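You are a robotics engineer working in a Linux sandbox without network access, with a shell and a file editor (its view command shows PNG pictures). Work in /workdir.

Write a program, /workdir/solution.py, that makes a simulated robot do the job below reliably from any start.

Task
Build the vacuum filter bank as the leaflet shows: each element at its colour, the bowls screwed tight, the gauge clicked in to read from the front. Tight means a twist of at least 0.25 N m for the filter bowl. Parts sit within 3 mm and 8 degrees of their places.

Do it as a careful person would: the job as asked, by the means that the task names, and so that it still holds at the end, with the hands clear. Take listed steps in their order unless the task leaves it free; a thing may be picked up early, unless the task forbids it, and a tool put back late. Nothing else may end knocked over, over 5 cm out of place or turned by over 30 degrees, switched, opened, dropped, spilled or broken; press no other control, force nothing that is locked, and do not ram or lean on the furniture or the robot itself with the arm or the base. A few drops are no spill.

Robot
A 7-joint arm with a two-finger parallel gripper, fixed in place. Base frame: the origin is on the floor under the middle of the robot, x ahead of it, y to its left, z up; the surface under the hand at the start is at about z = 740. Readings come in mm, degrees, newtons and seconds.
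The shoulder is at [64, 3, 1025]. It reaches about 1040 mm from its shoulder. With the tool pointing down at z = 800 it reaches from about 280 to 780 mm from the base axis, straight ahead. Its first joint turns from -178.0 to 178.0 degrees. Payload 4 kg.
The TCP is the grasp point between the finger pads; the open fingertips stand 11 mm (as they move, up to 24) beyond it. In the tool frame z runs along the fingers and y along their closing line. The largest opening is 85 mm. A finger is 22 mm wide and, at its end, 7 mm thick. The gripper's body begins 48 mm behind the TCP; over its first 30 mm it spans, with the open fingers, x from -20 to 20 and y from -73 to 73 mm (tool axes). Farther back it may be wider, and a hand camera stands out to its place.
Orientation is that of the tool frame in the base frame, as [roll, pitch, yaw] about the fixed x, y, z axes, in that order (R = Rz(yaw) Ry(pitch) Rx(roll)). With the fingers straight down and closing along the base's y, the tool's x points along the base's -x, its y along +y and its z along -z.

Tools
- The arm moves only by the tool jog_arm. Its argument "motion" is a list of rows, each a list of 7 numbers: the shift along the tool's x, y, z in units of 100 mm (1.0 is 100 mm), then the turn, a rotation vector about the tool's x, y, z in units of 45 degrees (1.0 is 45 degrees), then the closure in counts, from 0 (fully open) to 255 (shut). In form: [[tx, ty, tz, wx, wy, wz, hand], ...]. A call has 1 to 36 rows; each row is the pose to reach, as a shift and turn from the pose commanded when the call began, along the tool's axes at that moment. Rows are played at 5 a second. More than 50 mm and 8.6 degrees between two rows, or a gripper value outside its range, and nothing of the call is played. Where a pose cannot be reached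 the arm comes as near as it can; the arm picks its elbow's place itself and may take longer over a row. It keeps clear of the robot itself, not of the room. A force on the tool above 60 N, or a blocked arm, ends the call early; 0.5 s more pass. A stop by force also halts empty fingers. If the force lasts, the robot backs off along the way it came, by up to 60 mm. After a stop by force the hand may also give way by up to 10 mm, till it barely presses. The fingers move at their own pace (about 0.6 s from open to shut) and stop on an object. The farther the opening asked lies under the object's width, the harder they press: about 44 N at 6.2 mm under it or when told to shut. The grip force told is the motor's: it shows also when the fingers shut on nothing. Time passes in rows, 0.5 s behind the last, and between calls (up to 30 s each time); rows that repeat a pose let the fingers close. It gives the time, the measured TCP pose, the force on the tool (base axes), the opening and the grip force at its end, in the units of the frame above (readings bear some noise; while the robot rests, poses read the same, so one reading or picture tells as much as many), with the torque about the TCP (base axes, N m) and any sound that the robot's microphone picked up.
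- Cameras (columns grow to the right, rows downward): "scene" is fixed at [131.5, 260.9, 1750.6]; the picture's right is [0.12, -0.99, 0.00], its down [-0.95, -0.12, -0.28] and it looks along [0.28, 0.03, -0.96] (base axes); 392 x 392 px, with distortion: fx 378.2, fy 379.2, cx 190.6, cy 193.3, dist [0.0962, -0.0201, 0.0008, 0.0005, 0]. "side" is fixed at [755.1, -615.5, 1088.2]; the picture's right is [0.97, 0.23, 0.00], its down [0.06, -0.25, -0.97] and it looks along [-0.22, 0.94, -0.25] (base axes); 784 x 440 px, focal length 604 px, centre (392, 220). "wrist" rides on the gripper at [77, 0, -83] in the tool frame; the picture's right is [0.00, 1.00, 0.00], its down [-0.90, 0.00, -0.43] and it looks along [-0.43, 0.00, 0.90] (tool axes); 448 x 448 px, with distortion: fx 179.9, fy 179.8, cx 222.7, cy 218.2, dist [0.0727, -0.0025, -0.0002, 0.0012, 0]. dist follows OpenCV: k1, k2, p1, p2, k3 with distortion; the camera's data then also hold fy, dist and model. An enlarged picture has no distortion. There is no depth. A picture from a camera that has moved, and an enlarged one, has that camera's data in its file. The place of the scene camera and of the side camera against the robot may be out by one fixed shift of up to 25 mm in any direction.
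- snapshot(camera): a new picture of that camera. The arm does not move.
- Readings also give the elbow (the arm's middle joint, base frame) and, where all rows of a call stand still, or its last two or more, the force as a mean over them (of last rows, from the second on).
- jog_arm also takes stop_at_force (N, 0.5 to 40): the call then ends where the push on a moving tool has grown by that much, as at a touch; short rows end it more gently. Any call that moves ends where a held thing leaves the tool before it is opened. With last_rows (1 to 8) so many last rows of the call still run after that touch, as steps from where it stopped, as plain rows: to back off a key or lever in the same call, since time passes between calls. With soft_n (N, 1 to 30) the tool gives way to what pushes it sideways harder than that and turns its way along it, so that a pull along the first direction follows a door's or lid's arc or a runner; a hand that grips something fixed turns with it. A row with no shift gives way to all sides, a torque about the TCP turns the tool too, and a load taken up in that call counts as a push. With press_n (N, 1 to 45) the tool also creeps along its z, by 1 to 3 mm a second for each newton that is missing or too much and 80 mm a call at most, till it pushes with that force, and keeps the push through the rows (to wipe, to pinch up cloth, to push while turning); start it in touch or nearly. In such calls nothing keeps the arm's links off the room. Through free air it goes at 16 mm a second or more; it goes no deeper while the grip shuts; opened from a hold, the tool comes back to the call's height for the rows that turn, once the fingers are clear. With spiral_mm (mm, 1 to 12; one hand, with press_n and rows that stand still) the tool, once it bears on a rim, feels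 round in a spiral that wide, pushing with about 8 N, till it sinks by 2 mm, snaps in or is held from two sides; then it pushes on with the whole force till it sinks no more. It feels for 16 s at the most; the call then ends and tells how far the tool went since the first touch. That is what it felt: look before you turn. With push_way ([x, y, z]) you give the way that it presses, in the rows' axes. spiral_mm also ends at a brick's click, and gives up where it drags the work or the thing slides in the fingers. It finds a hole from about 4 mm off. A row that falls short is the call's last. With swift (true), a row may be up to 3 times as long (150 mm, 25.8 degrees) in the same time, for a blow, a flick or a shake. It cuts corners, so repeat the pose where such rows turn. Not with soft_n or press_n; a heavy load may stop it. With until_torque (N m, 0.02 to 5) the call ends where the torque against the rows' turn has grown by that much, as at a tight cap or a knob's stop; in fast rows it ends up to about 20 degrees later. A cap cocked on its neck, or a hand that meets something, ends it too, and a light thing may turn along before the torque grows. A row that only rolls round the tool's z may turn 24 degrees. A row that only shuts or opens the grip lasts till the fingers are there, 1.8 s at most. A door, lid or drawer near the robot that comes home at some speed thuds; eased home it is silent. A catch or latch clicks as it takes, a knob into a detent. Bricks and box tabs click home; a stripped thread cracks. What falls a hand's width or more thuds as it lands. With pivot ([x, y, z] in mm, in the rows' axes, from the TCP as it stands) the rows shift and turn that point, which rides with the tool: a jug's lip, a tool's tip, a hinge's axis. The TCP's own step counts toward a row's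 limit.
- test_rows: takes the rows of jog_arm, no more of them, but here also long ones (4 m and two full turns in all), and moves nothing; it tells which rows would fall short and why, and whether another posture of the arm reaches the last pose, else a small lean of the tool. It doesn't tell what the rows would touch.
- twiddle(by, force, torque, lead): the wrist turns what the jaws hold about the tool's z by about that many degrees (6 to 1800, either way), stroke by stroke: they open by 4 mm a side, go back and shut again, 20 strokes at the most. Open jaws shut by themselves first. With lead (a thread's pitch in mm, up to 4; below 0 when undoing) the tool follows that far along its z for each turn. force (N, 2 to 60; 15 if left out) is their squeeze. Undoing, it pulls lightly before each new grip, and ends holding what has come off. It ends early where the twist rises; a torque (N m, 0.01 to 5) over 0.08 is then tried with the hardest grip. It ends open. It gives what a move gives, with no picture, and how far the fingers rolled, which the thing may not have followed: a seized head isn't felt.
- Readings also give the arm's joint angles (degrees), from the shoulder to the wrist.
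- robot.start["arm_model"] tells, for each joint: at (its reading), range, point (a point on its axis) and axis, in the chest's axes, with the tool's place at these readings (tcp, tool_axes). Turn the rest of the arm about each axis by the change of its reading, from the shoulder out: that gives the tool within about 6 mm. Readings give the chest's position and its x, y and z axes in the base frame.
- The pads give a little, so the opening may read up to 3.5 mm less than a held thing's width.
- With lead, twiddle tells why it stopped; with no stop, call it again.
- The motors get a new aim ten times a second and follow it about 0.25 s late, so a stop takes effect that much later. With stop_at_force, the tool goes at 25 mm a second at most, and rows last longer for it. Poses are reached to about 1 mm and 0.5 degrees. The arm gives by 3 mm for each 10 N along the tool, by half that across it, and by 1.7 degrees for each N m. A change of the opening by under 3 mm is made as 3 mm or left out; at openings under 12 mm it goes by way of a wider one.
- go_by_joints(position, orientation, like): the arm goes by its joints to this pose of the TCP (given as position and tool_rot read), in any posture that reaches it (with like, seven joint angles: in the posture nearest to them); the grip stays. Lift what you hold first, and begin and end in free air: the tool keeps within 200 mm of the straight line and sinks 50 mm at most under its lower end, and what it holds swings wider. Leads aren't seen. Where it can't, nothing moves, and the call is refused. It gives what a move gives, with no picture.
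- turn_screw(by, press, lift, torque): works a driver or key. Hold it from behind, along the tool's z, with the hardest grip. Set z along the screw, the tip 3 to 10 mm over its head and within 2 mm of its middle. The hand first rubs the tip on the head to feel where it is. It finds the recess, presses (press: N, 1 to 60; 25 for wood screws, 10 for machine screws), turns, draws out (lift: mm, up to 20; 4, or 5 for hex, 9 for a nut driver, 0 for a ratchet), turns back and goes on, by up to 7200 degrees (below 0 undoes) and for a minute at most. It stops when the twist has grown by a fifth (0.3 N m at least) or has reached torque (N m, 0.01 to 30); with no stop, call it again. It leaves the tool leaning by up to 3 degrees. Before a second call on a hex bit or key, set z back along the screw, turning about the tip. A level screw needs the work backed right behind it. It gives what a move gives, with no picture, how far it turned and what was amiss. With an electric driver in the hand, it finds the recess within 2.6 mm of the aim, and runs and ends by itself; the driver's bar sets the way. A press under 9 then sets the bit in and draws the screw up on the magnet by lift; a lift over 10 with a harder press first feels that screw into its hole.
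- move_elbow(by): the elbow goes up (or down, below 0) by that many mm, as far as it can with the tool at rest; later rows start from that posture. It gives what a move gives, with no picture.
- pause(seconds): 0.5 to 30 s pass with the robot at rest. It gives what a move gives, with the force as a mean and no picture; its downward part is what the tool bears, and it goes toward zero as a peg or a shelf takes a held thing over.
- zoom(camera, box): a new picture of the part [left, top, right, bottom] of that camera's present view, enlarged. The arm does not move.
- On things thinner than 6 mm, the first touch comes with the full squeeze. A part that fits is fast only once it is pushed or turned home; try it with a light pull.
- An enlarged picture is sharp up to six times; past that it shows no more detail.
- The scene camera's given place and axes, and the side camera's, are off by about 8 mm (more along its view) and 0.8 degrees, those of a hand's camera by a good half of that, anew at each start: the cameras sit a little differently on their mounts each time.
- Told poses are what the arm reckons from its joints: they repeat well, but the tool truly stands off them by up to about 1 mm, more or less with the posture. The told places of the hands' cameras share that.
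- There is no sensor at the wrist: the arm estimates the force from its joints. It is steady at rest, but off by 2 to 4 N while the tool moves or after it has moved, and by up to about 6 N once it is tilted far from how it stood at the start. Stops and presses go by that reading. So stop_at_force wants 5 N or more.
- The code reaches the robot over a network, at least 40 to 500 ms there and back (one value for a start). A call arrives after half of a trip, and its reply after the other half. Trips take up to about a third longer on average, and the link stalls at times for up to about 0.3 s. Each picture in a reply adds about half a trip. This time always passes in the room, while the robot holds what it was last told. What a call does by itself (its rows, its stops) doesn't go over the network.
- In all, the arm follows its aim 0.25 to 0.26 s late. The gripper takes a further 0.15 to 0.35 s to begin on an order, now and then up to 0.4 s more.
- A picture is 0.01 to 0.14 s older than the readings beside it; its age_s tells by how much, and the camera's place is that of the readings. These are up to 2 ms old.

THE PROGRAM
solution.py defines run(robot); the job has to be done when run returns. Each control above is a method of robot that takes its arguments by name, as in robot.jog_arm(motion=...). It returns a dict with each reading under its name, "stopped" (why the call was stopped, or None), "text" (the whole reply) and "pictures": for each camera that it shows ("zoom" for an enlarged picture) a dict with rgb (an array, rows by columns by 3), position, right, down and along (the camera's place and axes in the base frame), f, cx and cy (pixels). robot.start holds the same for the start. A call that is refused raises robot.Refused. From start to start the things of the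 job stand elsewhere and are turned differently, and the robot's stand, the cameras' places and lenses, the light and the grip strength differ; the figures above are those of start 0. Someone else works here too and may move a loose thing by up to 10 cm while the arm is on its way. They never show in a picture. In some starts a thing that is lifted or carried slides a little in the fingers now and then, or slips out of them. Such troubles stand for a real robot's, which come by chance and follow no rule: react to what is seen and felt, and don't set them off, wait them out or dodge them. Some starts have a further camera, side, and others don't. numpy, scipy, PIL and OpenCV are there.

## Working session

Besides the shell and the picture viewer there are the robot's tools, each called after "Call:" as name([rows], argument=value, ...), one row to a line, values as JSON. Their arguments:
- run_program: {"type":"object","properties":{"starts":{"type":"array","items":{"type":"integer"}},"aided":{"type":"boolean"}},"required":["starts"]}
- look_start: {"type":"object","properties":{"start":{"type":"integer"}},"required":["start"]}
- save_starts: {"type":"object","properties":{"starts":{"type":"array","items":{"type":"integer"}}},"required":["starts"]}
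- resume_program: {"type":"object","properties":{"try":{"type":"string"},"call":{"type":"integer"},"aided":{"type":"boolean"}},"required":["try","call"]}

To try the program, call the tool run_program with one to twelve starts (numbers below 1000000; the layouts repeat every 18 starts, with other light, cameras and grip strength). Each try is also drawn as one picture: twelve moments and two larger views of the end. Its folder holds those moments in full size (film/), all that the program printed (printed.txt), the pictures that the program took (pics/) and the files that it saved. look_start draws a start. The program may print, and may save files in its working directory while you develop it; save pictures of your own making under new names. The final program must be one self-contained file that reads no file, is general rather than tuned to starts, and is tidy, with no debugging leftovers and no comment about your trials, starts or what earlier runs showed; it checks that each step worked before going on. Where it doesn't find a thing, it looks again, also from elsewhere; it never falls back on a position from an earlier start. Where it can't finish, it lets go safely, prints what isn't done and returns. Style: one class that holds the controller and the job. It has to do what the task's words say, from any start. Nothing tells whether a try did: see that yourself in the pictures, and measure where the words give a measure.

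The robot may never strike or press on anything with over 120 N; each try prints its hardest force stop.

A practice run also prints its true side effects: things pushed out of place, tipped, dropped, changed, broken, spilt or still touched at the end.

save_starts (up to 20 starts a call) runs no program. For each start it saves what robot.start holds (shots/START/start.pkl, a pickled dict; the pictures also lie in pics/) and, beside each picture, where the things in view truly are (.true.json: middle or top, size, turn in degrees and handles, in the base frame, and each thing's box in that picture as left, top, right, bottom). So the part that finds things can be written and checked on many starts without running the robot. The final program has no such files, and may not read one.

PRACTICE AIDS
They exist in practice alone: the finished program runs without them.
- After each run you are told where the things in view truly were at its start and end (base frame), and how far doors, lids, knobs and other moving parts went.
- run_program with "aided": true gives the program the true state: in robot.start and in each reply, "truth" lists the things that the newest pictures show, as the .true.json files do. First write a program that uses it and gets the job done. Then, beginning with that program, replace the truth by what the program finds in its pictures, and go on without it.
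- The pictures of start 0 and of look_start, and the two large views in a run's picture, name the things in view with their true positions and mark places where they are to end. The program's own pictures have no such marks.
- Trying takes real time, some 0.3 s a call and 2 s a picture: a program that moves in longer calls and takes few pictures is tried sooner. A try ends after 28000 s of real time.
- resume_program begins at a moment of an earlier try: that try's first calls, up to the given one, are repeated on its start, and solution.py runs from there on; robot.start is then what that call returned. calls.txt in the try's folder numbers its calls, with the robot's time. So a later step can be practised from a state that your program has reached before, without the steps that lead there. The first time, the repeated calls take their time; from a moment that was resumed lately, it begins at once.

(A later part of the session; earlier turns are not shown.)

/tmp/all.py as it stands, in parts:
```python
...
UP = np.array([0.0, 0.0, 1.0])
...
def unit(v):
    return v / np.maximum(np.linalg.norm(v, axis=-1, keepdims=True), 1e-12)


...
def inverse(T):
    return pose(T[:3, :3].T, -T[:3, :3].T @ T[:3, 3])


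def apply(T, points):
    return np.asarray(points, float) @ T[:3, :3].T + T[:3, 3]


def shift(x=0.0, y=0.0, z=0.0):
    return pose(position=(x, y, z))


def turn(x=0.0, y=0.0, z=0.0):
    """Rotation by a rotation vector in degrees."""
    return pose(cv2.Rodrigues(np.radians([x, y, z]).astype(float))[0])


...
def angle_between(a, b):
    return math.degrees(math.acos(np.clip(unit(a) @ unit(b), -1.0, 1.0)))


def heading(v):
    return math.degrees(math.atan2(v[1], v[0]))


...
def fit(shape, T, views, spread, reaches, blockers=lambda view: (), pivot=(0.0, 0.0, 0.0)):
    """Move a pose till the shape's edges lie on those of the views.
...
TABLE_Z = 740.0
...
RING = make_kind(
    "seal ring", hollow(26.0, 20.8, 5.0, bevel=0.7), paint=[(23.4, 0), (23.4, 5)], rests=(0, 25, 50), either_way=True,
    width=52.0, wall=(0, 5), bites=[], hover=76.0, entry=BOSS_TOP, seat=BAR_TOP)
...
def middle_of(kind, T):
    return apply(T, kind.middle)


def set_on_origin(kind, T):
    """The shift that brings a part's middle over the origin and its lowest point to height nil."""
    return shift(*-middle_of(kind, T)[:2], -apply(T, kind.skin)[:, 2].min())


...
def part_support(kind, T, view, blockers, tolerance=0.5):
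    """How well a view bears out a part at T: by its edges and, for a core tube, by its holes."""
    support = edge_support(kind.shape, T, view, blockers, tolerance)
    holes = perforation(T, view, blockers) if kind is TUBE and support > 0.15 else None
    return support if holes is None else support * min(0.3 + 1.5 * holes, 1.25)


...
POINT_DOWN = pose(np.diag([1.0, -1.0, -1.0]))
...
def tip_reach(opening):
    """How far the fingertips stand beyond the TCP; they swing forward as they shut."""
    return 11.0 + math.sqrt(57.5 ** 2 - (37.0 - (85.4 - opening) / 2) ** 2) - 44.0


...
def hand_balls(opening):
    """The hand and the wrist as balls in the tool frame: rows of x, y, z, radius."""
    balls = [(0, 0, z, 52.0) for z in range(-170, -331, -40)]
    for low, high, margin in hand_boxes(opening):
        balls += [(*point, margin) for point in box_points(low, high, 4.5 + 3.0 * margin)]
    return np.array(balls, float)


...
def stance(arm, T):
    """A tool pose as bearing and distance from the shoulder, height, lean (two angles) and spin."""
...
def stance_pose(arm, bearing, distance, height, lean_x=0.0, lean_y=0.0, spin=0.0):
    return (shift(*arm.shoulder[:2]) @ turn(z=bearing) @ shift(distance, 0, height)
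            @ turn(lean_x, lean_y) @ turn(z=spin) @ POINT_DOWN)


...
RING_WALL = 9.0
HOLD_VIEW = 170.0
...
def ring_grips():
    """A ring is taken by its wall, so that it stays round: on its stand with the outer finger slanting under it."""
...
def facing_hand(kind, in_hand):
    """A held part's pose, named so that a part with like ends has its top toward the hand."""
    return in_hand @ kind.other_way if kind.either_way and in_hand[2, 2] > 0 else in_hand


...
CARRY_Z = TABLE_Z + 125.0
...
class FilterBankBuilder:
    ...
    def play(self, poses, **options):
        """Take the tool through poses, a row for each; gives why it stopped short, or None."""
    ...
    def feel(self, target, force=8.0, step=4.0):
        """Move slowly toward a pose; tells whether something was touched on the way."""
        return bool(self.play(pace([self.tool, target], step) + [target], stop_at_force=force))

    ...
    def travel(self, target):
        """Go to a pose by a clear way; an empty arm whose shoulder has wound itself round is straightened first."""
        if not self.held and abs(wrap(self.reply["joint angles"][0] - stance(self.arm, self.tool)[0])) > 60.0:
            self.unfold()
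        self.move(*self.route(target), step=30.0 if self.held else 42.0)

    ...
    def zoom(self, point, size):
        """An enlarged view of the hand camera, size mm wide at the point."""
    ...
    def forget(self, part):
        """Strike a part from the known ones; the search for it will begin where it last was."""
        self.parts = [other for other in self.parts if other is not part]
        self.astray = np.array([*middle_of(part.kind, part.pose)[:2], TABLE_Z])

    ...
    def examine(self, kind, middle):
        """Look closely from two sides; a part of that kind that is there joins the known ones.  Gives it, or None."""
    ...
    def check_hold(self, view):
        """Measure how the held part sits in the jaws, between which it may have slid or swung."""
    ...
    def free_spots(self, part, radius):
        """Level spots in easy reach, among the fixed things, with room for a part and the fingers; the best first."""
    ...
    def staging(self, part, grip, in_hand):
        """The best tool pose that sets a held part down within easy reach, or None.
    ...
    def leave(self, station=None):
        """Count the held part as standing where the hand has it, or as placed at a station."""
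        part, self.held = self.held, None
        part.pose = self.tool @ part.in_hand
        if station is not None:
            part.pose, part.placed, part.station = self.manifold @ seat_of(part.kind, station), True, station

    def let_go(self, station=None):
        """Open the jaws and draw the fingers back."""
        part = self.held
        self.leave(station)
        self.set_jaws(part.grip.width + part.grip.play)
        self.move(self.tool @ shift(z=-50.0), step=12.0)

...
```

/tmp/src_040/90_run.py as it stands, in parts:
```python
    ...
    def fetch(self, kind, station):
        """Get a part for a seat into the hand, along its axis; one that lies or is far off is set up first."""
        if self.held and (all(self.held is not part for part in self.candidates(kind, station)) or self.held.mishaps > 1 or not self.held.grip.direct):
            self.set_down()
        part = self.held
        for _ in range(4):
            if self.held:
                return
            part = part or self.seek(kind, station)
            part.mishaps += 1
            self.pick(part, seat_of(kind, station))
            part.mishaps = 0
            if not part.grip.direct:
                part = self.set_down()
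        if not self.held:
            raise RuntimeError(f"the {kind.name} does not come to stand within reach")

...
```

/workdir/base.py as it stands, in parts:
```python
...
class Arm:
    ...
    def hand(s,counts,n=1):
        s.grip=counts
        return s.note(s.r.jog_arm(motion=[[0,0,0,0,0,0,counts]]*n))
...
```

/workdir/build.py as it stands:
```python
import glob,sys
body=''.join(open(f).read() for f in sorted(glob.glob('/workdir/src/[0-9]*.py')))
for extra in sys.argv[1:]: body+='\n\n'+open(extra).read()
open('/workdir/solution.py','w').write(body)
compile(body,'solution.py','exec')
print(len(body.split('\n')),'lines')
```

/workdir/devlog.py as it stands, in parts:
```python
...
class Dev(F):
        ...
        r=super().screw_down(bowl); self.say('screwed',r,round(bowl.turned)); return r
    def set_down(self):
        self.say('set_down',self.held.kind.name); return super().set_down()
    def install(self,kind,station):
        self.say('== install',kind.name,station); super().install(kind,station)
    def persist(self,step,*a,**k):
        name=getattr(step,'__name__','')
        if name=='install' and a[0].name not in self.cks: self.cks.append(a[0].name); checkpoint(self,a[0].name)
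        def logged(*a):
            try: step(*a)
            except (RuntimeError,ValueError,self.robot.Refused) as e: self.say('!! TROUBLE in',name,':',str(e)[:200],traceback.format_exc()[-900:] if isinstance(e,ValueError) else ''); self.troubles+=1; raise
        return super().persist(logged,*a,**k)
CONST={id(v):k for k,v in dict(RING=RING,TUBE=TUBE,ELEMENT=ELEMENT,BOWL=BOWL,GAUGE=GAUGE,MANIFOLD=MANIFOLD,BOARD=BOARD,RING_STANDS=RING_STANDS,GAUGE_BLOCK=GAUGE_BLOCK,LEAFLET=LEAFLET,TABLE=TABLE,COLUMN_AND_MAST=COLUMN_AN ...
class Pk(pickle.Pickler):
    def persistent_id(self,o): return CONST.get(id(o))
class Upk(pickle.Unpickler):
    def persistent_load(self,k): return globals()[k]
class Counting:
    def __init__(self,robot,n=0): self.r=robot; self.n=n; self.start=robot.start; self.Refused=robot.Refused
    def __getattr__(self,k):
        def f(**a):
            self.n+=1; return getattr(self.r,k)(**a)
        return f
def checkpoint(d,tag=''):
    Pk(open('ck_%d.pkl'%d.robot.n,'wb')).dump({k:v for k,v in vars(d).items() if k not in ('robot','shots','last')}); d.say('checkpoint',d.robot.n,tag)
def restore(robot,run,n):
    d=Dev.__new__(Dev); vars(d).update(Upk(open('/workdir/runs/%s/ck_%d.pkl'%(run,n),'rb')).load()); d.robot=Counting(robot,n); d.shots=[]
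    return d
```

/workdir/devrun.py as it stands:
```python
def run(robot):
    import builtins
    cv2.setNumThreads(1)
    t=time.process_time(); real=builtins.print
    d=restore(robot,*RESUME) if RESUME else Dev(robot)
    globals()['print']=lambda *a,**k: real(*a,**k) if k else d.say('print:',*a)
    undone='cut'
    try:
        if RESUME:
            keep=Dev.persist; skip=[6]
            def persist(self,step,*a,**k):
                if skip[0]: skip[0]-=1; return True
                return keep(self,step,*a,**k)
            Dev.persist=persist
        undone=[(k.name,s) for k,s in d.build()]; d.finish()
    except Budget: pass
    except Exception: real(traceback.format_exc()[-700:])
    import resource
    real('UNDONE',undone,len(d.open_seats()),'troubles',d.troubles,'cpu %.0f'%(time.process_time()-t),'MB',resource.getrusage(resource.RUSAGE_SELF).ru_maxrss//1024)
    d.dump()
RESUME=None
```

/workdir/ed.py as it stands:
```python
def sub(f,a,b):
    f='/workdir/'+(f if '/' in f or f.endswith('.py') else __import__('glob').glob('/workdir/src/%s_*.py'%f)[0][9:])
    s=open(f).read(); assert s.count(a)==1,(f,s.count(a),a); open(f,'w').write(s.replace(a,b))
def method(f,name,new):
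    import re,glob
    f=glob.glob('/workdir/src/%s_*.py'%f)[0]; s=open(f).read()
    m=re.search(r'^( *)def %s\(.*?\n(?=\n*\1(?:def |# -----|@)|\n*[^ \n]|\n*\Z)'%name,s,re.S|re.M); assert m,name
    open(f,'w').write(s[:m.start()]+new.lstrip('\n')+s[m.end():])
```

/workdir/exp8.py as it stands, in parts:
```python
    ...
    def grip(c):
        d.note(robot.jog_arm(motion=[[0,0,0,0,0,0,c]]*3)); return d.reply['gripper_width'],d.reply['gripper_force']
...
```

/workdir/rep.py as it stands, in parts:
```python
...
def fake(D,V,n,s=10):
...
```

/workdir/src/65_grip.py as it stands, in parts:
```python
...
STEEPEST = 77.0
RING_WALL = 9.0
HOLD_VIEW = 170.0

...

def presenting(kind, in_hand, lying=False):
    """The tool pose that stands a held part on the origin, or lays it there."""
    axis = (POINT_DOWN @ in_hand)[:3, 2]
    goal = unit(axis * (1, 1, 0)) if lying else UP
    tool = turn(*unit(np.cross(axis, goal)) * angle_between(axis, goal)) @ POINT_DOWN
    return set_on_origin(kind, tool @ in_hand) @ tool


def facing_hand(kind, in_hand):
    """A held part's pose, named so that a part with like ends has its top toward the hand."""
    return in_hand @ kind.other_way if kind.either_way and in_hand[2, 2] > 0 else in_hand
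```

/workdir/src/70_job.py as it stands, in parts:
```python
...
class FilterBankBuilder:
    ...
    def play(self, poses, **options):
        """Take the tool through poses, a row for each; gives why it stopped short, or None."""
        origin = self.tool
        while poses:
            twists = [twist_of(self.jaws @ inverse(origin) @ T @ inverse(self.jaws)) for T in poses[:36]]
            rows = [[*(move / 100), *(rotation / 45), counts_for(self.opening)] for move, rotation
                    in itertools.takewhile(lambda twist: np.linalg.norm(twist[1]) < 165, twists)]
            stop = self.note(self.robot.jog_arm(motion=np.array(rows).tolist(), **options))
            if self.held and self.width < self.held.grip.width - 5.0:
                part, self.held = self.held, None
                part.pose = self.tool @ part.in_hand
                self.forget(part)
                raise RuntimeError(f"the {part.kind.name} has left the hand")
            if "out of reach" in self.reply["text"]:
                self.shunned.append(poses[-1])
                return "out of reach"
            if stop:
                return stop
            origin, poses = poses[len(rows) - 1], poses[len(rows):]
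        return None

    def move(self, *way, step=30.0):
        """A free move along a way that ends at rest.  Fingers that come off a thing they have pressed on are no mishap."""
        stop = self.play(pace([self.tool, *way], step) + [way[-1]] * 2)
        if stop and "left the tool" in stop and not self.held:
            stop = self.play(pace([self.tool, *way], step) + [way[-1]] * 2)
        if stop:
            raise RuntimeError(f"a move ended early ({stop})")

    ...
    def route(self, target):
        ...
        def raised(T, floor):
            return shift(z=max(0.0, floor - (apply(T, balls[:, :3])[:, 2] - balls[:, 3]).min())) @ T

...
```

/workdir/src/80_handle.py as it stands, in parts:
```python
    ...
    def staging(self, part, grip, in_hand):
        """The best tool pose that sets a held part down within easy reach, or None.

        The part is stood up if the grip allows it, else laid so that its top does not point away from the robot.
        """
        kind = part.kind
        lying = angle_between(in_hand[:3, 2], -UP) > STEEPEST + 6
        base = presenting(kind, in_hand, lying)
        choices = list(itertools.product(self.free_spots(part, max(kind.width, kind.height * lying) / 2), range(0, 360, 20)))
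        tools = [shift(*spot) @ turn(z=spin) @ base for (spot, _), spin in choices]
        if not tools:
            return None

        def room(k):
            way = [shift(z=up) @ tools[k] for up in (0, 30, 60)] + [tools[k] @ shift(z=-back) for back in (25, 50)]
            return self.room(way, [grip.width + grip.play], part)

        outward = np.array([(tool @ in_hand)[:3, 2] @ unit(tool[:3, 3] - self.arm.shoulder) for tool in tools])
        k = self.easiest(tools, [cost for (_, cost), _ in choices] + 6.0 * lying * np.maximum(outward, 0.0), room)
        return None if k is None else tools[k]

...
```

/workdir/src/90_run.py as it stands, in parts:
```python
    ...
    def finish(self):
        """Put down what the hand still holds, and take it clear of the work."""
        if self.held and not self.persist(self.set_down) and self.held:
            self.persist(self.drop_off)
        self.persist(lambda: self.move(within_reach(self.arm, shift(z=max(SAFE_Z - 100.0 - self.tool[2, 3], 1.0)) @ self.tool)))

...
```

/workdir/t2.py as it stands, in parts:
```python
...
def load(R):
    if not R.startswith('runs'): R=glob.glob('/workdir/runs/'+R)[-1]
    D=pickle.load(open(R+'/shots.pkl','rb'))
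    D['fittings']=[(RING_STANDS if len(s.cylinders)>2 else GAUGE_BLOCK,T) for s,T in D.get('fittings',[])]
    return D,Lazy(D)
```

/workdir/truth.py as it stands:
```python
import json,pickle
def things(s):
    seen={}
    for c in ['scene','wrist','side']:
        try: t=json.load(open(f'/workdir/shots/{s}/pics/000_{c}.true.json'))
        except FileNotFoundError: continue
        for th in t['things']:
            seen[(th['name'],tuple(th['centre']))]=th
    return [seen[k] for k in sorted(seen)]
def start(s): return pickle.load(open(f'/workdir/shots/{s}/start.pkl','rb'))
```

```bash
cd /workdir && ./lg 044_start58 900 1420 200 | grep -v "twist by" | cut -c1-200; cat t2.py rep.py ed.py
```

```text
[ 970 c368 #103]    ! [347.0, 421.6, 829.3] F [1.9, 0.0, 0.2] w 48.8 stopped in row 4: the torque grew by the amount asked; the commanded pose is now the measured one
[ 974 c371 #103]    ! [347.0, 421.0, 829.4] F [-1.2, 0.3, -0.3] w 48.4 stopped in row 3: the torque grew by the amount asked; the commanded pose is now the measured one
[ 974 c371 #103] screwed True 1088
[ 978 c373 #103] == install filter bowl 1
[ 978 c373 #103] grip filter bowl at [748. 126. 748.] stance [10, 699, 807, 0, 0, -6] lean 0 w 49.0 True 0.0s
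[ 982 c375 #104] confirm 0.57 [-0.5, 0.4, 0.0]
[ 991 c379 #105] ref moved 0.44 [-0.27, 0.73, 0.14] w 49.1 32.2
[1000 c382 #106] hold 0.47 foot moved [0.0, -0.14, 0.26] y 0.06 swing [0.0, 0.0, 0.0] w 49.1 31.6
[1000 c382 #106] track 0.85 [0.1, 0.1, 0.1] [0.0, 0.0, 0.2]
[1008 c385 #106]    ! [404.9, 370.7, 841.2] F [-0.1, 0.2, 1.4] w 49.1 stopped in row 8: TOUCH
[1008 c385 #106] lower filter bowl calls 3 at [-0.4, 0.2, -4.5]
[1092 c410 #106]    ! [404.4, 371.6, 828.5] F [0.7, 0.8, -0.1] w 48.4 stopped in row 9: the torque grew by the amount asked; the commanded pose is now the measured one
[1103 c415 #106]    ! [405.7, 370.8, 835.0] F [0.9, 0.0, 2.4] w 49.1 stopped in row 2: the torque grew by the amount asked; the commanded pose is now the measured one
[1103 c415 #106] screwed True 1101
[1107 c417 #106] == install filter bowl 2
[1107 c417 #106] grip filter bowl at [626. 262. 774.] stance [22, 579, 783, 17, -26, -146] lean 60 w 49.0 False 3.6s
[1121 c420 #107] forget filter bowl
[1121 c420 #107] confirm 0.07 [0.0, 0.0, 0.0]
[1121 c420 #107] !! TROUBLE in install : the filter bowl is not where it was 
[1124 c421 #107] == install filter bowl 2
[1124 c421 #107] survey begins {} [606.75723956 234.07835402 740.        ]
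[1138 c427 #110] examine filter bowl [586. 248. 773.] -> ([585.4, 247.8, 773.8], 'tilt', 91.6, 0.64, None, False, False)
[1138 c427 #110] survey: boards [(True, array([196., 580.])), (False, array([647., 130.]))] lacking [0, 0, 0, 0, 0]
[1138 c427 #110] grip filter bowl at [604. 277. 775.] stance [24, 565, 784, 17, -27, -147] lean 60 w 49.0 False 3.0s
[1150 c429 #111] confirm 0.58 [-0.4, -1.9, -0.0]
[1160 c433 #112] ref moved 0.45 [0.33, -0.79, 0.14] w 48.4 31.6
[1163 c434 #112] set_down filter bowl
[1168 c436 #113] hold 0.47 foot moved [-0.0, 0.1, 0.66] y -0.11 swing [-0.0, -0.0, -0.0] w 48.4 32.0
[1177 c439 #113]    ! [595.4, 226.1, 803.9] F [0.4, -0.3, 0.6] w 48.4 stopped in row 9: TOUCH
[1181 c441 #113] forget filter bowl
[1189 c445 #115] examine filter bowl [602. 216. 782.] -> ([601.4, 215.7, 782.2], 'tilt', 0.0, 0.59, None, False, False)
[1189 c445 #115] grip filter bowl at [601. 216. 748.] stance [22, 583, 807, 0, 0, 0] lean 0 w 49.0 True 0.1s
[1196 c447 #116] confirm 0.56 [-0.2, 0.2, 0.0]
[1205 c451 #117] ref moved 0.48 [-0.08, -0.27, -0.06] w 49.1 31.9
[1214 c454 #118] hold 0.56 foot moved [0.0, -0.16, 0.08] y 0.09 swing [0.0, 0.0, 0.0] w 49.1 31.2
[1214 c454 #118] track 0.87 [-0.0, -0.1, -0.0] [0.0, -0.0, 0.1]
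[1223 c457 #118]    ! [462.2, 320.1, 840.2] F [1.4, -2.9, 1.5] w 49.1 stopped in row 8: TOUCH
[1223 c457 #118] lower filter bowl calls 3 at [-0.2, -0.2, -5.0]
[1300 c481 #118]    ! [463.4, 318.3, 830.4] F [0.5, 1.5, 1.3] w 48.4 stopped in row 4: the torque grew by the amount asked; the commanded pose is now the measured one
[1304 c484 #118]    ! [463.2, 318.8, 830.7] F [-1.2, 1.1, 3.4] w 48.4 stopped in row 3: the torque grew by the amount asked; the commanded pose is now the measured one
[1304 c484 #118] screwed True 1086
[1308 c486 #118] checkpoint 486 vacuum gauge
[1308 c486 #118] == install vacuum gauge 3
[1308 c486 #118] survey begins {} [602.23022978 215.9080445  740.        ]
[1308 c486 #118] survey: boards [(True, array([196., 580.])), (False, array([647., 130.]))] lacking [0, 0, 0, 0, 0]
[1308 c486 #118] grip vacuum gauge at [622. 124. 748.] stance [12, 576, 787, 0, 0, 56] lean 0 w 40.0 True 0.5s
[1314 c488 #119] confirm 0.85 [-0.0, 0.2, 0.0]
[1323 c492 #120] ref moved 0.61 [-0.55, -0.6, 0.19] w 39.8 31.8
[1330 c495 #121] hold 0.56 foot moved [-0.0, 0.11, -0.45] y -0.01 swing [0.0, 0.0, 0.9] w 39.8 32.2
[1330 c495 #121] track 0.82 [-0.2, 0.9, -0.4] [0.0, -0.0, -0.0]
[1332 c497 #122] hold 0.56 foot moved [0.0, 0.01, 0.01] y -0.01 swing [-0.0, -0.0, -0.5] w 39.8 31.7
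[1332 c497 #122] track 0.74 [0.0, -0.3, 0.1] [0.0, 0.0, 0.1]
[1340 c500 #122]    ! [509.9, 279.1, 813.2] F [-0.6, 1.2, 0.5] w 39.8 stopped in row 12: TOUCH
[1340 c500 #122] lower vacuum gauge calls 3 at [0.1, -0.5, -2.4]
[1358 c507 #122]    ! [513.2, 279.6, 831.5] F [0.4, -3.1, 22.3] w 32.0 heard: snap
[1361 c510 #123] !! TROUBLE in install : the manifold is not where it was 
[1362 c511 #123] == install vacuum gauge 3
[1379 c514 #124]    q [-26, 35, -96, 115, 52, 59, 14] [40, 404, 995, 1, -20, 64]
[1379 c515 #125] unfold
[1398 c519 #126] track 0.86 [0.6, -0.1, 0.7] [-0.0, -0.0, -0.1]
[1403 c521 #127] track 0.92 [-0.1, 0.0, -0.7] [0.0, 0.0, -0.0]
[1403 c522 #128] track 0.91 [0.0, 0.0, -0.0] [0.0, -0.0, -0.0]
[1403 c522 #128] measure vacuum gauge 3 True 0.71 [0.0, -0.1, 1.0] [0.1, 0.0, 0.0]
[1408 c524 #129] track 0.96 [-0.8, -0.7, 0.7] [0.0, 0.0, -0.0]
[1408 c524 #129] measure filter bowl 0 True 0.45 [0.0, 0.0, -0.3] [0.0, 0.1, -0.0]
[1408 c524 #129] verify filter bowl True
[1410 c526 #130] track 0.94 [0.6, 0.4, -0.0] [0.0, 0.0, -0.0]
[1410 c526 #130] measure filter bowl 1 True 0.47 [0.3, -0.0, -0.1] [0.1, -0.2, 0.0]
[1410 c526 #130] verify filter bowl True
[1413 c528 #131] track 0.92 [0.5, 1.2, -0.0] [0.0, -0.0, -0.0]
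[1413 c528 #131] measure vacuum gauge 3 True 0.71 [-0.0, -0.0, 0.6] [0.0, -0.2, 0.0]
[1413 c528 #131] verify vacuum gauge True
[1415 c530 #132] track 0.93 [-0.2, -0.3, 0.1] [0.0, 0.0, 0.0]
[1415 c530 #132] measure filter bowl 2 True 0.45 [0.2, -0.0, -0.1] [0.2, -0.4, 0.0]
[1415 c530 #132] verify filter bowl True
exec(open('/workdir/dev.py').read())
KN={k.name:k for k in (RING,TUBE,ELEMENT,BOWL,GAUGE)}
class Lazy:
    def __init__(s,D): s.D=D; s.c={}; s.tags=[x['tag'] for x in D['shots']]
    def __len__(s): return len(s.tags)
    def __getitem__(s,n):
        if isinstance(n,slice): return [s[k] for k in range(*n.indices(len(s)))]
        if n not in s.c:
            if len(s.c)>25: s.c.pop(next(iter(s.c)))
            D=s.D; x=D['shots'][n]; pic=dict(x['pic'])
            if np.ndim(pic['rgb'])<3: pic['rgb']=cv2.imdecode(pic['rgb'],1)
            v=make_view(pic,told_camera(pic)@D['seat']); v.told=told_camera(pic); v.tag=x['tag']; v.tool=v.camera@inverse(x['mount']) if n>8 else v.told@inverse(D['told_mount']); v.hand=(hand_shape(x['width']),v.tool); v.shot=x; v.n=n; s.c[n]=v
        return s.c[n]
def load(R):
    if not R.startswith('runs'): R=glob.glob('/workdir/runs/'+R)[-1]
    D=pickle.load(open(R+'/shots.pkl','rb'))
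    D['fittings']=[(RING_STANDS if len(s.cylinders)>2 else GAUGE_BLOCK,T) for s,T in D.get('fittings',[])]
    return D,Lazy(D)
exec(open('/workdir/t2.py').read())
exec(open('/workdir/truth.py').read())
import time
def fake(D,V,n,s=10):
    b=FilterBankBuilder(Record(start=start(s),Refused=Exception)); sh=V[n].shot
    b.manifold=sh['manifold']; b.labels=D['labels']; b.boards=[(BOARD,T) for _,T in sh['boards']]; b.fittings=D['fittings'][:len(b.boards)]; b.leaflet=[(LEAFLET,T) for _,T in D['leaflet']]
    b.parts=[Record(kind=KN[k],pose=T,placed=p,done=p,station=None,support=.7,dial_read=False,mishaps=0) for k,T,p in sh['parts']]
    b.mount=sh['mount']; b.n=n
    def look(*a,**k): b.n+=1; return V[b.n-1]
    b.look=look
    return b
def sub(f,a,b):
    f='/workdir/'+(f if '/' in f or f.endswith('.py') else __import__('glob').glob('/workdir/src/%s_*.py'%f)[0][9:])
    s=open(f).read(); assert s.count(a)==1,(f,s.count(a),a); open(f,'w').write(s.replace(a,b))
def method(f,name,new):
    import re,glob
    f=glob.glob('/workdir/src/%s_*.py'%f)[0]; s=open(f).read()
    m=re.search(r'^( *)def %s\(.*?\n(?=\n*\1(?:def |# -----|@)|\n*[^ \n]|\n*\Z)'%name,s,re.S|re.M); assert m,name
    open(f,'w').write(s[:m.start()]+new.lstrip('\n')+s[m.end():])
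```

```bash
cd /workdir && cat src/60_arm.py; grep -h "screwed" runs/044_start*/log.txt | awk '{print $(NF-1),$NF}' | tr '\n' ';'
```

```text
# ---------------------------------------------------------------- the hand and the arm

POINT_DOWN = pose(np.diag([1.0, -1.0, -1.0]))
FULL_OPENING = 85.2


def counts_for(opening):
    return float(np.clip((FULL_OPENING - opening) / 0.3335, 0, 255))


def tip_reach(opening):
    """How far the fingertips stand beyond the TCP; they swing forward as they shut."""
    return 11.0 + math.sqrt(57.5 ** 2 - (37.0 - (85.4 - opening) / 2) ** 2) - 44.0


def hand_boxes(opening):
    """The hand in the tool frame: (low corner, high corner, margin wanted round it)."""
    h, tip = opening / 2, tip_reach(opening)
    finger = [(11, h, h + 7, tip - 38, tip, 0.0), (8, h + 7, h + 13.5, tip - 38, tip - 5, 0.5),
              (14, h - 1, h + 31, tip - 58, tip - 38, 1.5), (19.5, max(h - 16, 0), max(h + 30, 52), -72, tip - 54, 3.0)]
    boxes = [((-x, min(s * y0, s * y1), z0), (x, max(s * y0, s * y1), z1), margin)
             for x, y0, y1, z0, z1, margin in finger for s in (-1, 1)]
    return boxes + [((-20, -70, -108), (20, 70, -62), 4.0), ((-54, -38, -140), (38, 38, -92), 5.0),
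                    ((64, -15, -114), (100, 15, -80), 6.0), ((38, -49, -172), (78, 49, -138), 6.0)]


def hand_shape(opening):
    """What of the hand can stand in the hand camera's way."""
    return make_shape(boxes=[box[:2] for box in hand_boxes(opening)[:-3]])


def finger_sides(opening):
    """The long edges of the fingertips' pale sides, which face the hand camera."""
    h, tip = opening / 2, tip_reach(opening)
    return make_shape(boxes=[((0, 0, -200), (1, 1, -199))],
                      lines=[((11, s * (h + y), tip - 34), (11, s * (h + y), tip - 1)) for s in (-1, 1) for y in (1.5, 6.8)])


def box_points(low, high, spacing):
    grid = np.stack(np.meshgrid(*(np.linspace(a, b, 1 + math.ceil((b - a) / spacing)) for a, b in zip(low, high))), -1)
    grid = grid.reshape(-1, 3)
    return grid[(np.isclose(grid, low) | np.isclose(grid, high)).any(1)]


@functools.lru_cache(maxsize=None)
def hand_balls(opening):
    """The hand and the wrist as balls in the tool frame: rows of x, y, z, radius."""
    balls = [(0, 0, z, 52.0) for z in range(-170, -331, -40)]
    for low, high, margin in hand_boxes(opening):
        balls += [(*point, margin) for point in box_points(low, high, 4.5 + 3.0 * margin)]
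    return np.array(balls, float)


def shape_distance(shape, points):
    """Distance of points (in the shape's frame) from the shape; below nil inside it."""
    distance = np.full(len(points), np.inf)
    for x, y, r, bottom, top in np.concatenate([shape.cylinders, shape.glass]):
        out = np.hypot(points[:, 0] - x, points[:, 1] - y) - r
        over = np.abs(points[:, 2] - (bottom + top) / 2) - (top - bottom) / 2
        distance = np.minimum(distance, np.hypot(np.maximum(out, 0), np.maximum(over, 0))
                              + np.minimum(np.maximum(out, over), 0))
    for low, high in shape.boxes:
        out = np.abs(points - (low + high) / 2) - (high - low) / 2
        distance = np.minimum(distance, np.linalg.norm(np.maximum(out, 0), axis=1) + np.minimum(out.max(1), 0))
    return distance


def clearance(balls, poses, things, enough=20.0):
    """The least gap, up to enough, between balls carried through poses and the things (shape, pose)."""
    points = np.concatenate([apply(T, balls[:, :3]) for T in poses])
    radii = np.tile(balls[:, 3], len(poses))
    least = enough
    for shape, T in things:
        local = apply(inverse(T), points)
        near = np.all(np.abs(local - shape.bounds.mean(0)) - radii[:, None] < np.ptp(shape.bounds, axis=0) / 2 + least, 1)
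        if near.any():
            least = min(least, float((shape_distance(shape, local[near]) - radii[near]).min()))
    return least


def arm_measures(start):
    """Shoulder place, link lengths and joint ranges from the robot's own arm model."""
    model, chest = start["arm_model"], np.array(start["chest position"], float)
    points = np.array(model["point"] + [model["tcp"]], float)
    upper, fore, hand = (np.linalg.norm(points[b] - points[a]) for a, b in ((1, 3), (3, 5), (5, 7)))
    return Record(shoulder=chest + (*points[0, :2], points[1, 2]), upper=upper, fore=fore, hand=hand,
                  ranges=np.array(model["range"], float))


def postures(arm, tools):
    """For tool poses: the easiest elbow-up joint angles, and their strain (infinite where out of reach)."""
    tools = np.asarray(tools).reshape(-1, 4, 4)
    wrist = tools[:, :3, 3] - arm.hand * tools[:, :3, 2] - arm.shoulder
    span = np.linalg.norm(wrist, axis=1)
    bend = np.arccos(np.clip((span ** 2 - arm.upper ** 2 - arm.fore ** 2) / (2 * arm.upper * arm.fore), -1, 1))
    lift = np.arccos(wrist[:, 2] / span) - np.arctan2(arm.fore * np.sin(bend), arm.upper + arm.fore * np.cos(bend))
    swing = np.arctan2(wrist[:, 1], wrist[:, 0])
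    upright = Rotation.from_euler("ZY", np.stack([swing, lift], 1))
    elbow = Rotation.from_rotvec(bend[:, None] * (0, 1, 0))
    best, least = np.zeros((len(tools), 7)), np.full(len(tools), np.inf)
    for swivel in (0, -15, 15, -30, 30):
        upper = Rotation.from_rotvec(unit(wrist) * math.radians(swivel)) * upright
        u = upper.as_matrix()
        w = (upper * elbow).inv().as_matrix() @ tools[:, :3, :3] * (-1, -1, 1)
        back = np.where(u[:, 0, 2] * np.cos(swing) + u[:, 1, 2] * np.sin(swing) < 0, -1.0, 1.0)
        q = np.degrees(np.stack([
            np.arctan2(back * u[:, 1, 2], back * u[:, 0, 2]), back * np.arccos(np.clip(u[:, 2, 2], -1, 1)),
            -np.arctan2(back * u[:, 2, 1], -back * u[:, 2, 0]), bend, -np.arctan2(w[:, 1, 2], w[:, 0, 2]),
            np.arccos(np.clip(w[:, 2, 2], -1, 1)), -np.arctan2(w[:, 2, 1], -w[:, 2, 0])], 1))
        room = np.minimum(q - arm.ranges[:, 0], arm.ranges[:, 1] - q) - (20, 10, 20, 6, 40, 6, 20)
        room = np.column_stack([room, q[:, 5] - 12, q[:, 3] - 17])
        strain = ((np.maximum(1 - room / 25, 0) ** 2).sum(1) * 1.5 + (q[:, 6] / 130) ** 2 + (q[:, 4] / 120) ** 2
                  + (swivel / 25) ** 2)
        strain = np.where(room.min(1) < 0, np.inf, strain)
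        better = strain < least
        best[better], least[better] = q[better], strain[better]
    return best, least


def stance(arm, T):
    """A tool pose as bearing and distance from the shoulder, height, lean (two angles) and spin."""
    offset = T[:3, 3] - arm.shoulder
    local = turn(z=-heading(offset)) @ pose(T[:3, :3]) @ POINT_DOWN
    lean = unit(np.cross(UP, local[:3, 2])) * angle_between(UP, local[:3, 2])
    spin = heading((turn(*-lean) @ local)[:3, 0])
    return np.array([heading(offset), np.hypot(*offset[:2]), T[2, 3], lean[0], lean[1], spin])


def stance_pose(arm, bearing, distance, height, lean_x=0.0, lean_y=0.0, spin=0.0):
    return (shift(*arm.shoulder[:2]) @ turn(z=bearing) @ shift(distance, 0, height)
            @ turn(lean_x, lean_y) @ turn(z=spin) @ POINT_DOWN)


def within_reach(arm, T):
    """The pose drawn in toward the robot as far as the arm's length demands."""
    wrist = T[:3, 3] - arm.hand * T[:3, 2] - arm.shoulder
    allowed = math.sqrt(max((arm.upper + arm.fore - 6.0) ** 2 - wrist[2] ** 2, 0.0))
    return shift(*-unit(wrist[:2]) * max(np.hypot(*wrist[:2]) - allowed, 0.0)) @ T


def between(A, B, f):
    """The pose a fraction f of the way from A to B."""
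    move, rotation = twist_of(inverse(A) @ B)
    return A @ shift(*(f * move)) @ turn(*(f * rotation))


def pace(way, step):
    """Poses along a way, one for each row, at most step mm apart, starting and ending gently."""
    legs = [twist_of(inverse(A) @ B) for A, B in zip(way, way[1:])]
    marks = np.cumsum([0.0] + [max(np.linalg.norm(move) / step, np.linalg.norm(rotation) / 7.5, 1e-6)
                               for move, rotation in legs])
    speeds = np.ones(max(1, math.ceil(marks[-1])))
    if marks[-1] > 2:
        speeds = np.concatenate([[0.35, 0.7], speeds[2:], [0.7, 0.35]])
    rows = np.interp(np.cumsum(speeds) / speeds.sum() * marks[-1], marks, np.arange(len(way)))
    return [between(way[k], way[k + 1], at - k) for at in rows for k in [min(int(at), len(way) - 2)]]
True 1089;True 1085;True 1086;True 1087;True 1088;True 1089;True 1093;True 1100;True 1089;True 1105;True 1100;True 1096;True 1099;True 1085;True 1096;True 1094;True 1090;True 1087;True 1087;True 1084;True 1087;True 1088;True 1101;True 1086;True 1085;True 1084;True 1089;True 1090;True 1091;True 1089;
```

```bash
cd /workdir && grep -l "does not go in" runs/044_start*/log.txt; ./lg 044_start56 895 1030 220 | grep -v "twist by" | cut -c1-260
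```

```text
runs/044_start56/log.txt
[ 895 c360 #93] set_down filter bowl
[ 901 c362 #94] hold 0.57 foot moved [-0.0, 0.23, 0.34] y -0.1 swing [-0.0, -0.0, -0.0] w 49.2 35.9
[ 909 c365 #94]    ! [592.6, 204.4, 802.5] F [4.2, -0.5, 1.4] w 49.2 stopped in row 11: TOUCH
[ 913 c367 #94] forget filter bowl
[ 921 c371 #96] examine filter bowl [587. 214. 782.] -> ([587.0, 214.2, 782.2], 'tilt', 0.0, 0.69, None, False, False)
[ 921 c371 #96] grip filter bowl at [587. 214. 748.] stance [22, 569, 807, 0, 0, -3] lean 0 w 49.0 True 0.1s
[ 926 c373 #97] confirm 0.68 [-0.2, -0.4, 0.0]
[ 935 c377 #98] ref moved 0.63 [0.08, -0.41, 0.23] w 49.2 36.0
[ 944 c380 #99] hold 0.59 foot moved [-0.0, -0.03, -0.44] y -0.03 swing [0.0, 0.0, -0.0] w 48.8 35.9
[ 944 c380 #99] track 0.88 [-0.4, 0.1, 0.2] [0.0, -0.0, 0.1]
[ 950 c383 #99]    ! [406.2, 270.6, 845.7] F [0.4, -1.9, 2.1] w 48.5 stopped in row 4: TOUCH
[ 968 c384 #99]    ! [405.5, 269.4, 845.8] F [2.6, 7.3, 5.9] w 48.5 the tool went since the first touch: [-0.8, -1.2, 0.0]
[ 970 c386 #99]    ! [405.5, 269.5, 845.8] F [0.8, 1.0, 1.3] w 48.5 stopped in row 4: TOUCH
[ 976 c387 #99]    ! [405.5, 269.5, 845.8] F [0.3, 1.4, 1.0] w 48.5 the tool went since the first touch: [0.0, 0.0, 0.0] | stopped in row 2: it sank and bears again, or is held from two sides; the commanded pose is now t
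[ 976 c387 #99] lower filter bowl calls 7 at [0.3, -0.8, -11.5]
[ 976 c387 #99] !! TROUBLE in install : the filter bowl does not go in 
[ 978 c388 #99] == install filter bowl 2
[ 980 c390 #100] hold 0.56 foot moved [0.03, -0.1, 5.46] y -0.13 swing [0.0, -0.0, -0.0] w 48.5 35.4
[ 980 c390 #100] track 0.9 [0.6, -1.8, 0.1] [0.0, -0.0, -0.6]
[ 982 c392 #101] hold 0.6 foot moved [-0.0, -0.04, -0.38] y -0.17 swing [0.0, 0.0, -0.0] w 48.5 36.1
[ 982 c392 #101] track 0.89 [0.0, 0.2, -0.1] [0.0, -0.0, -0.0]
[ 990 c395 #101]    ! [404.3, 268.9, 845.6] F [0.8, -0.7, 1.9] w 48.5 stopped in row 7: TOUCH
[ 990 c395 #101] lower filter bowl calls 3 at [0.2, -0.5, -6.0]
```

```bash
cd /workdir && cat > /tmp/rf.py <<'EOF'
exec(open('/workdir/rep.py').read())
for R,n in (('044_start49',58),('044_start52',59)):
    D,V=load(R); v=V[n]; sh=v.shot
    view=Record(**{**vars(v),'camera':sh['mount'],'hand':(v.hand[0],np.eye(4))}); fingers=[view.hand]
    pads=np.array([0,0,tip_reach(5)-3.0]); res=[]
    for sw in range(-90,91,10):
      for d in (-4,0,4):
        T=shift(*pads)@turn(y=sw)@shift(z=23.3+d)@turn(x=90)@shift(z=-2.5)
        T=fit(RING.shape,T,[view],(3,0.25,3,3,0.1,3),(2.5,1.5,1,.7,.5),lambda _:fingers,RING.middle)
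        res.append((part_support(RING,T,view,fingers,.35),sw,d,(middle_of(RING,T)-(0,0,tip_reach(5))).round(1),T[:3,2].round(2)))
    res.sort(key=lambda r:-r[0])
    print(R,sh['width'],'old',(middle_of(RING,sh['held'][1])-(0,0,tip_reach(9))).round(1),sh['held'][1][:3,2].round(2),'down',(v.tool[:3,:3].T@-UP).round(2))
    for r in res[:6]: print(r)
EOF
python3 /tmp/rf.py
```

```text
044_start49 5.1 old [-0.2 18.4  9.4] [ 0.    0.53 -0.85] down [-0.01 -0.53  0.85]
(0.30985025968107527, -90, -4, array([-18.7,   0. ,  -3.1]), array([ 0.01, -1.  ,  0.02]))
(0.2899371429852612, -70, -4, array([-18.8,   0. ,   3.2]), array([ 0.02, -1.  ,  0.04]))
(0.2784881469123023, 40, 0, array([14. ,  0. , 14.7]), array([ 0.02, -1.  , -0.01]))
(0.2693549705756684, 60, -4, array([16. , -0. ,  6.1]), array([ 0.03, -1.  , -0.01]))
(0.25942664112748903, 90, 4, array([24.8,  0. , -4.2]), array([ 0.02, -1.  , -0.01]))
(0.24777456264078584, 90, 0, array([23.9,  0. , -3.5]), array([ 0.02, -1.  , -0.01]))
044_start52 5.2 old [ 0.5 18.5  7.6] [ 0.01  0.54 -0.84] down [-0.01 -0.54  0.84]
(0.3210009086328826, -40, -4, array([-11.8,  -0. ,  11.6]), array([ 0.01, -1.  ,  0.01]))
(0.30121769556686123, -20, -4, array([-5.6, -0. , 15.3]), array([ 0.04, -1.  ,  0.01]))
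(0.2959441699465834, -60, -4, array([-15.9,  -0. ,   6.7]), array([-0.01, -1.  , -0.01]))
(0.2896653938513166, 40, -4, array([12.4,  0. , 11.6]), array([ 0.02, -1.  , -0.01]))
(0.28007554677020174, -20, 0, array([-7. , -0. , 18.8]), array([ 0.04, -1.  ,  0.01]))
(0.2795490569134019, 0, -4, array([-0.1,  0. , 16. ]), array([ 0.04, -1.  ,  0.  ]))
```

```bash
cd /workdir && cat > /tmp/e1.py <<'EOF'
exec(open('/workdir/ed.py').read())
sub('65','''RING_WALL = 9.0
''','''RING_WALL, RING_FACES = 9.0, 6.2
HANGING_RING = shift(z=tip_reach(RING.height) + 18.0) @ turn(x=90) @ shift(*-RING.middle)
''')
method('65','presenting','''
def presenting(kind, in_hand, lying=False):
    """The tool pose that stands a held part on the origin, or lays it there.

    A ring is let go from as low as the fingers can get, and aslant if it hangs on edge, so that it falls flat.
    """
    axis = (POINT_DOWN @ in_hand)[:3, 2]
    goal = unit(axis * (1, 1, 0)) + UP * (kind is RING) if lying else UP
    tool = turn(*unit(np.cross(axis, goal)) * angle_between(axis, goal)) @ POINT_DOWN
    tool = set_on_origin(kind, tool @ in_hand) @ tool
    if kind is RING:
        tool = shift(z=max(4.0 - lowest_point(hand_balls(round(2 * RING_WALL)), tool), 0.0)) @ tool
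    return tool
''')
sub('60','''def shape_distance(''','''def lowest_point(balls, T):
    return (apply(T, balls[:, :3])[:, 2] - balls[:, 3]).min()


def shape_distance(''')
sub('70','''            return shift(z=max(0.0, floor - (apply(T, balls[:, :3])[:, 2] - balls[:, 3]).min())) @ T''','''            return shift(z=max(0.0, floor - lowest_point(balls, T))) @ T''')
sub('70','''            if self.held and self.width < self.held.grip.width - 5.0:
                part, self.held = self.held, None
                part.pose = self.tool @ part.in_hand
                self.forget(part)
                raise RuntimeError(f"the {part.kind.name} has left the hand")
''','''            if self.held:
                self.check_jaws()
''')
sub('70','''    def move(self, *way''','''    def check_jaws(self):
        """The opening tells when the held part has gone, and when a ring has swung round to hang by its flat faces."""
        part = self.held
        if self.width < part.grip.width - 5.0:
            self.leave()
            self.forget(part)
            raise RuntimeError(f"the {part.kind.name} has left the hand")
        if part.kind is RING and self.width < RING_FACES and part.in_hand is not HANGING_RING:
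            part.grip.direct, part.in_hand = False, HANGING_RING
            raise RuntimeError("the seal ring has swung round in the hand")

    def move(self, *way''')
method('80','set_down','''
    def set_down(self):
        """Set the held part on a free spot, and find it there."""
        part, kind = self.held, self.held.kind
        tool = self.staging(part, part.grip, part.in_hand)
        if tool is None:
            for spot, _ in self.free_spots(part, 20.0)[:1]:
                self.travel(stance_pose(self.arm, *stance(self.arm, shift(*spot))[:2], CARRY_Z + 60.0))
            return self.drop_off()
        self.travel(shift(z=75.0) @ tool)
        planned = tool @ part.in_hand
        if kind is not RING:
            try:
                self.check_hold(self.zoom(apply(self.tool, middle_of(kind, part.in_hand)), HOLD_VIEW))
            except RuntimeError:
                return self.drop_off()
            tool = planned @ turn(z=heading((inverse(planned) @ tool @ part.in_hand)[:3, 0])) @ inverse(part.in_hand)
            self.move(shift(z=72.0) @ tool)
        if self.feel(shift(z=9.0) @ tool, step=5.0):
            self.crowded.append(planned[:3, 3])
            raise RuntimeError(f"something is in the way of setting the {kind.name} down")
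        self.feel(shift(z=-4.0 * (kind is not RING)) @ tool, force=6.0, step=1.5)
        self.let_go()
        self.forget(part)
        return self.examine(kind, middle_of(kind, planned))

    def drop_off(self):
        """Let the held part down on what is under it, however it sits in the jaws; it has to be found anew."""
        part = self.held
        self.feel(shift(z=TABLE_Z - self.tool[2, 3]) @ self.tool, 6.0, 3.0)
        self.play([shift(z=3.0) @ self.tool] * 2)
        self.let_go()
        self.forget(part)
''')
method('90','drop_off','')
EOF
python3 /tmp/e1.py; tail -28 src/90_run.py
```

```text
        failures = collections.Counter()
        while self.open_seats():
            kind = self.open_seats()[0][0]
            station = min((station for other, station in self.open_seats() if other is kind),
                          key=lambda station: failures[kind.name, station] // 3)
            if failures[kind.name, station] >= PATIENCE:
                return self.open_seats()
            self.persist(self.install, kind, station)
            failures[kind.name, station] += 1
        self.persist(self.review)
        return self.open_seats()

    def finish(self):
        """Put down what the hand still holds, and take it clear of the work."""
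        if self.held and not self.persist(self.set_down) and self.held:
            self.persist(self.drop_off)
        self.persist(lambda: self.move(within_reach(self.arm, shift(z=max(SAFE_Z - 100.0 - self.tool[2, 3], 1.0)) @ self.tool)))



def run(robot):
    builder = FilterBankBuilder(robot)
    undone = builder.build()
    builder.finish()
    for kind, station in undone:
        print(f"not done: the {kind.name}" + ("" if kind is GAUGE else f" of station {station + 1}"))
    if not undone:
        print("the filter bank is built")
```

```bash
cd /workdir && sed -i ':a;N;$!ba;s/\n\n\n\ndef run/\n\n\ndef run/' src/90_run.py && head -12 dev.py && cat > /tmp/rf.py <<'EOF'
exec(open('/workdir/rep.py').read())
for R,n in (('044_start49',58),('044_start52',59)):
    D,V=load(R); b=fake(D,V,n); sh=V[n].shot
    part=[p for p in b.parts if p.kind is RING and not p.placed][0]
    for g in ring_grips():
        for ih in (facing_hand(RING,inverse(g.pose)),HANGING_RING):
            t=b.staging(part,g,ih)
            print(R, None if t is None else (stance(b.arm,t).round(), middle_of(RING,t@ih).round(1), (apply(t@ih,RING.skin)[:,2].min()).round(1), lowest_point(hand_balls(16),t).round(1)))
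EOF
python3 build.py && python3 /tmp/rf.py
```

```text
import pickle,glob,sys
from scipy.optimize import least_squares
open('/tmp/all.py','w').write(''.join(open(f).read() for f in sorted(glob.glob('/workdir/src/[0-9]*.py'))))
exec(compile(open('/tmp/all.py').read(),'/tmp/all.py','exec'))
def overlay(view,items,scale=2):
    im=cv2.resize(np.clip(view.rgb*(150/np.percentile(view.rgb,85)),0,255).astype(np.uint8),None,fx=scale,fy=scale,interpolation=cv2.INTER_CUBIC)
    for shape,T in items:
        P,Tn,vis=outline(shape,apply(inverse(T),view.camera[:3,3]))
        for u in project(view,apply(T,P[vis])):
            if np.abs(u).max()<5000: cv2.circle(im,tuple(int(round(x)) for x in (u+0.5)*scale-0.5),1,(255,0,255),-1)
    return im
def save(path,ims,cols):
1978 lines
044_start49 (array([ 65., 484., 773., -31.,  -8.,  15.]), array([295.3, 433. , 756.1]), np.float64(753.6), np.float64(744.5))
044_start49 (array([ 58., 503., 790.,  42.,  17.,  22.]), array([295.3, 433. , 760.1]), np.float64(740.0), np.float64(760.7))
044_start49 (array([ 64., 486., 768.,   0.,   0.,  16.]), array([295.3, 433. , 746.1]), np.float64(743.6), np.float64(744.0))
044_start49 (array([ 58., 503., 790.,  42.,  17.,  22.]), array([295.3, 433. , 760.1]), np.float64(740.0), np.float64(760.7))
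044_start49 (array([ 58., 504., 773.,  30.,  12.,  22.]), array([295.3, 433. , 756.1]), np.float64(753.6), np.float64(744.5))
044_start49 (array([ 58., 503., 790.,  42.,  17.,  22.]), array([295.3, 433. , 760.1]), np.float64(740.0), np.float64(760.7))
044_start49 (array([ 59., 493., 768.,   0.,   0.,   1.]), array([295.3, 433. , 746.1]), np.float64(743.6), np.float64(744.0))
044_start49 (array([ 58., 503., 790.,  42.,  17.,  22.]), array([295.3, 433. , 760.1]), np.float64(740.0), np.float64(760.7))
044_start52 (array([ 34., 443., 781., -31.,   8., -14.]), array([436.4, 219.5, 764.1]), np.float64(761.6), np.float64(752.5))
044_start52 (array([ -9., 556., 790.,  44.,   7.,   9.]), array([609.3, -55.2, 760.1]), np.float64(740.0), np.float64(760.7))
044_start52 (array([ 33., 440., 776.,   0.,   0., -13.]), array([436.4, 219.5, 754.1]), np.float64(751.6), np.float64(752.0))
044_start52 (array([ -9., 556., 790.,  44.,   7.,   9.]), array([609.3, -55.2, 760.1]), np.float64(740.0), np.float64(760.7))
044_start52 (array([ 28., 461., 781.,  20.,  25.,  52.]), array([436.4, 219.5, 764.1]), np.float64(761.6), np.float64(752.5))
044_start52 (array([ -9., 556., 790.,  44.,   7.,   9.]), array([609.3, -55.2, 760.1]), np.float64(740.0), np.float64(760.7))
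044_start52 (array([ 27., 440., 776.,   0.,   0.,  13.]), array([436.4, 219.5, 754.1]), np.float64(751.6), np.float64(752.0))
044_start52 (array([ -9., 556., 790.,  44.,   7.,   9.]), array([609.3, -55.2, 760.1]), np.float64(740.0), np.float64(760.7))
```

```bash
cd /workdir && python3 build.py devlog.py devrun.py && cp solution.py /tmp/sol_045.py
```

```text
2111 lines
```

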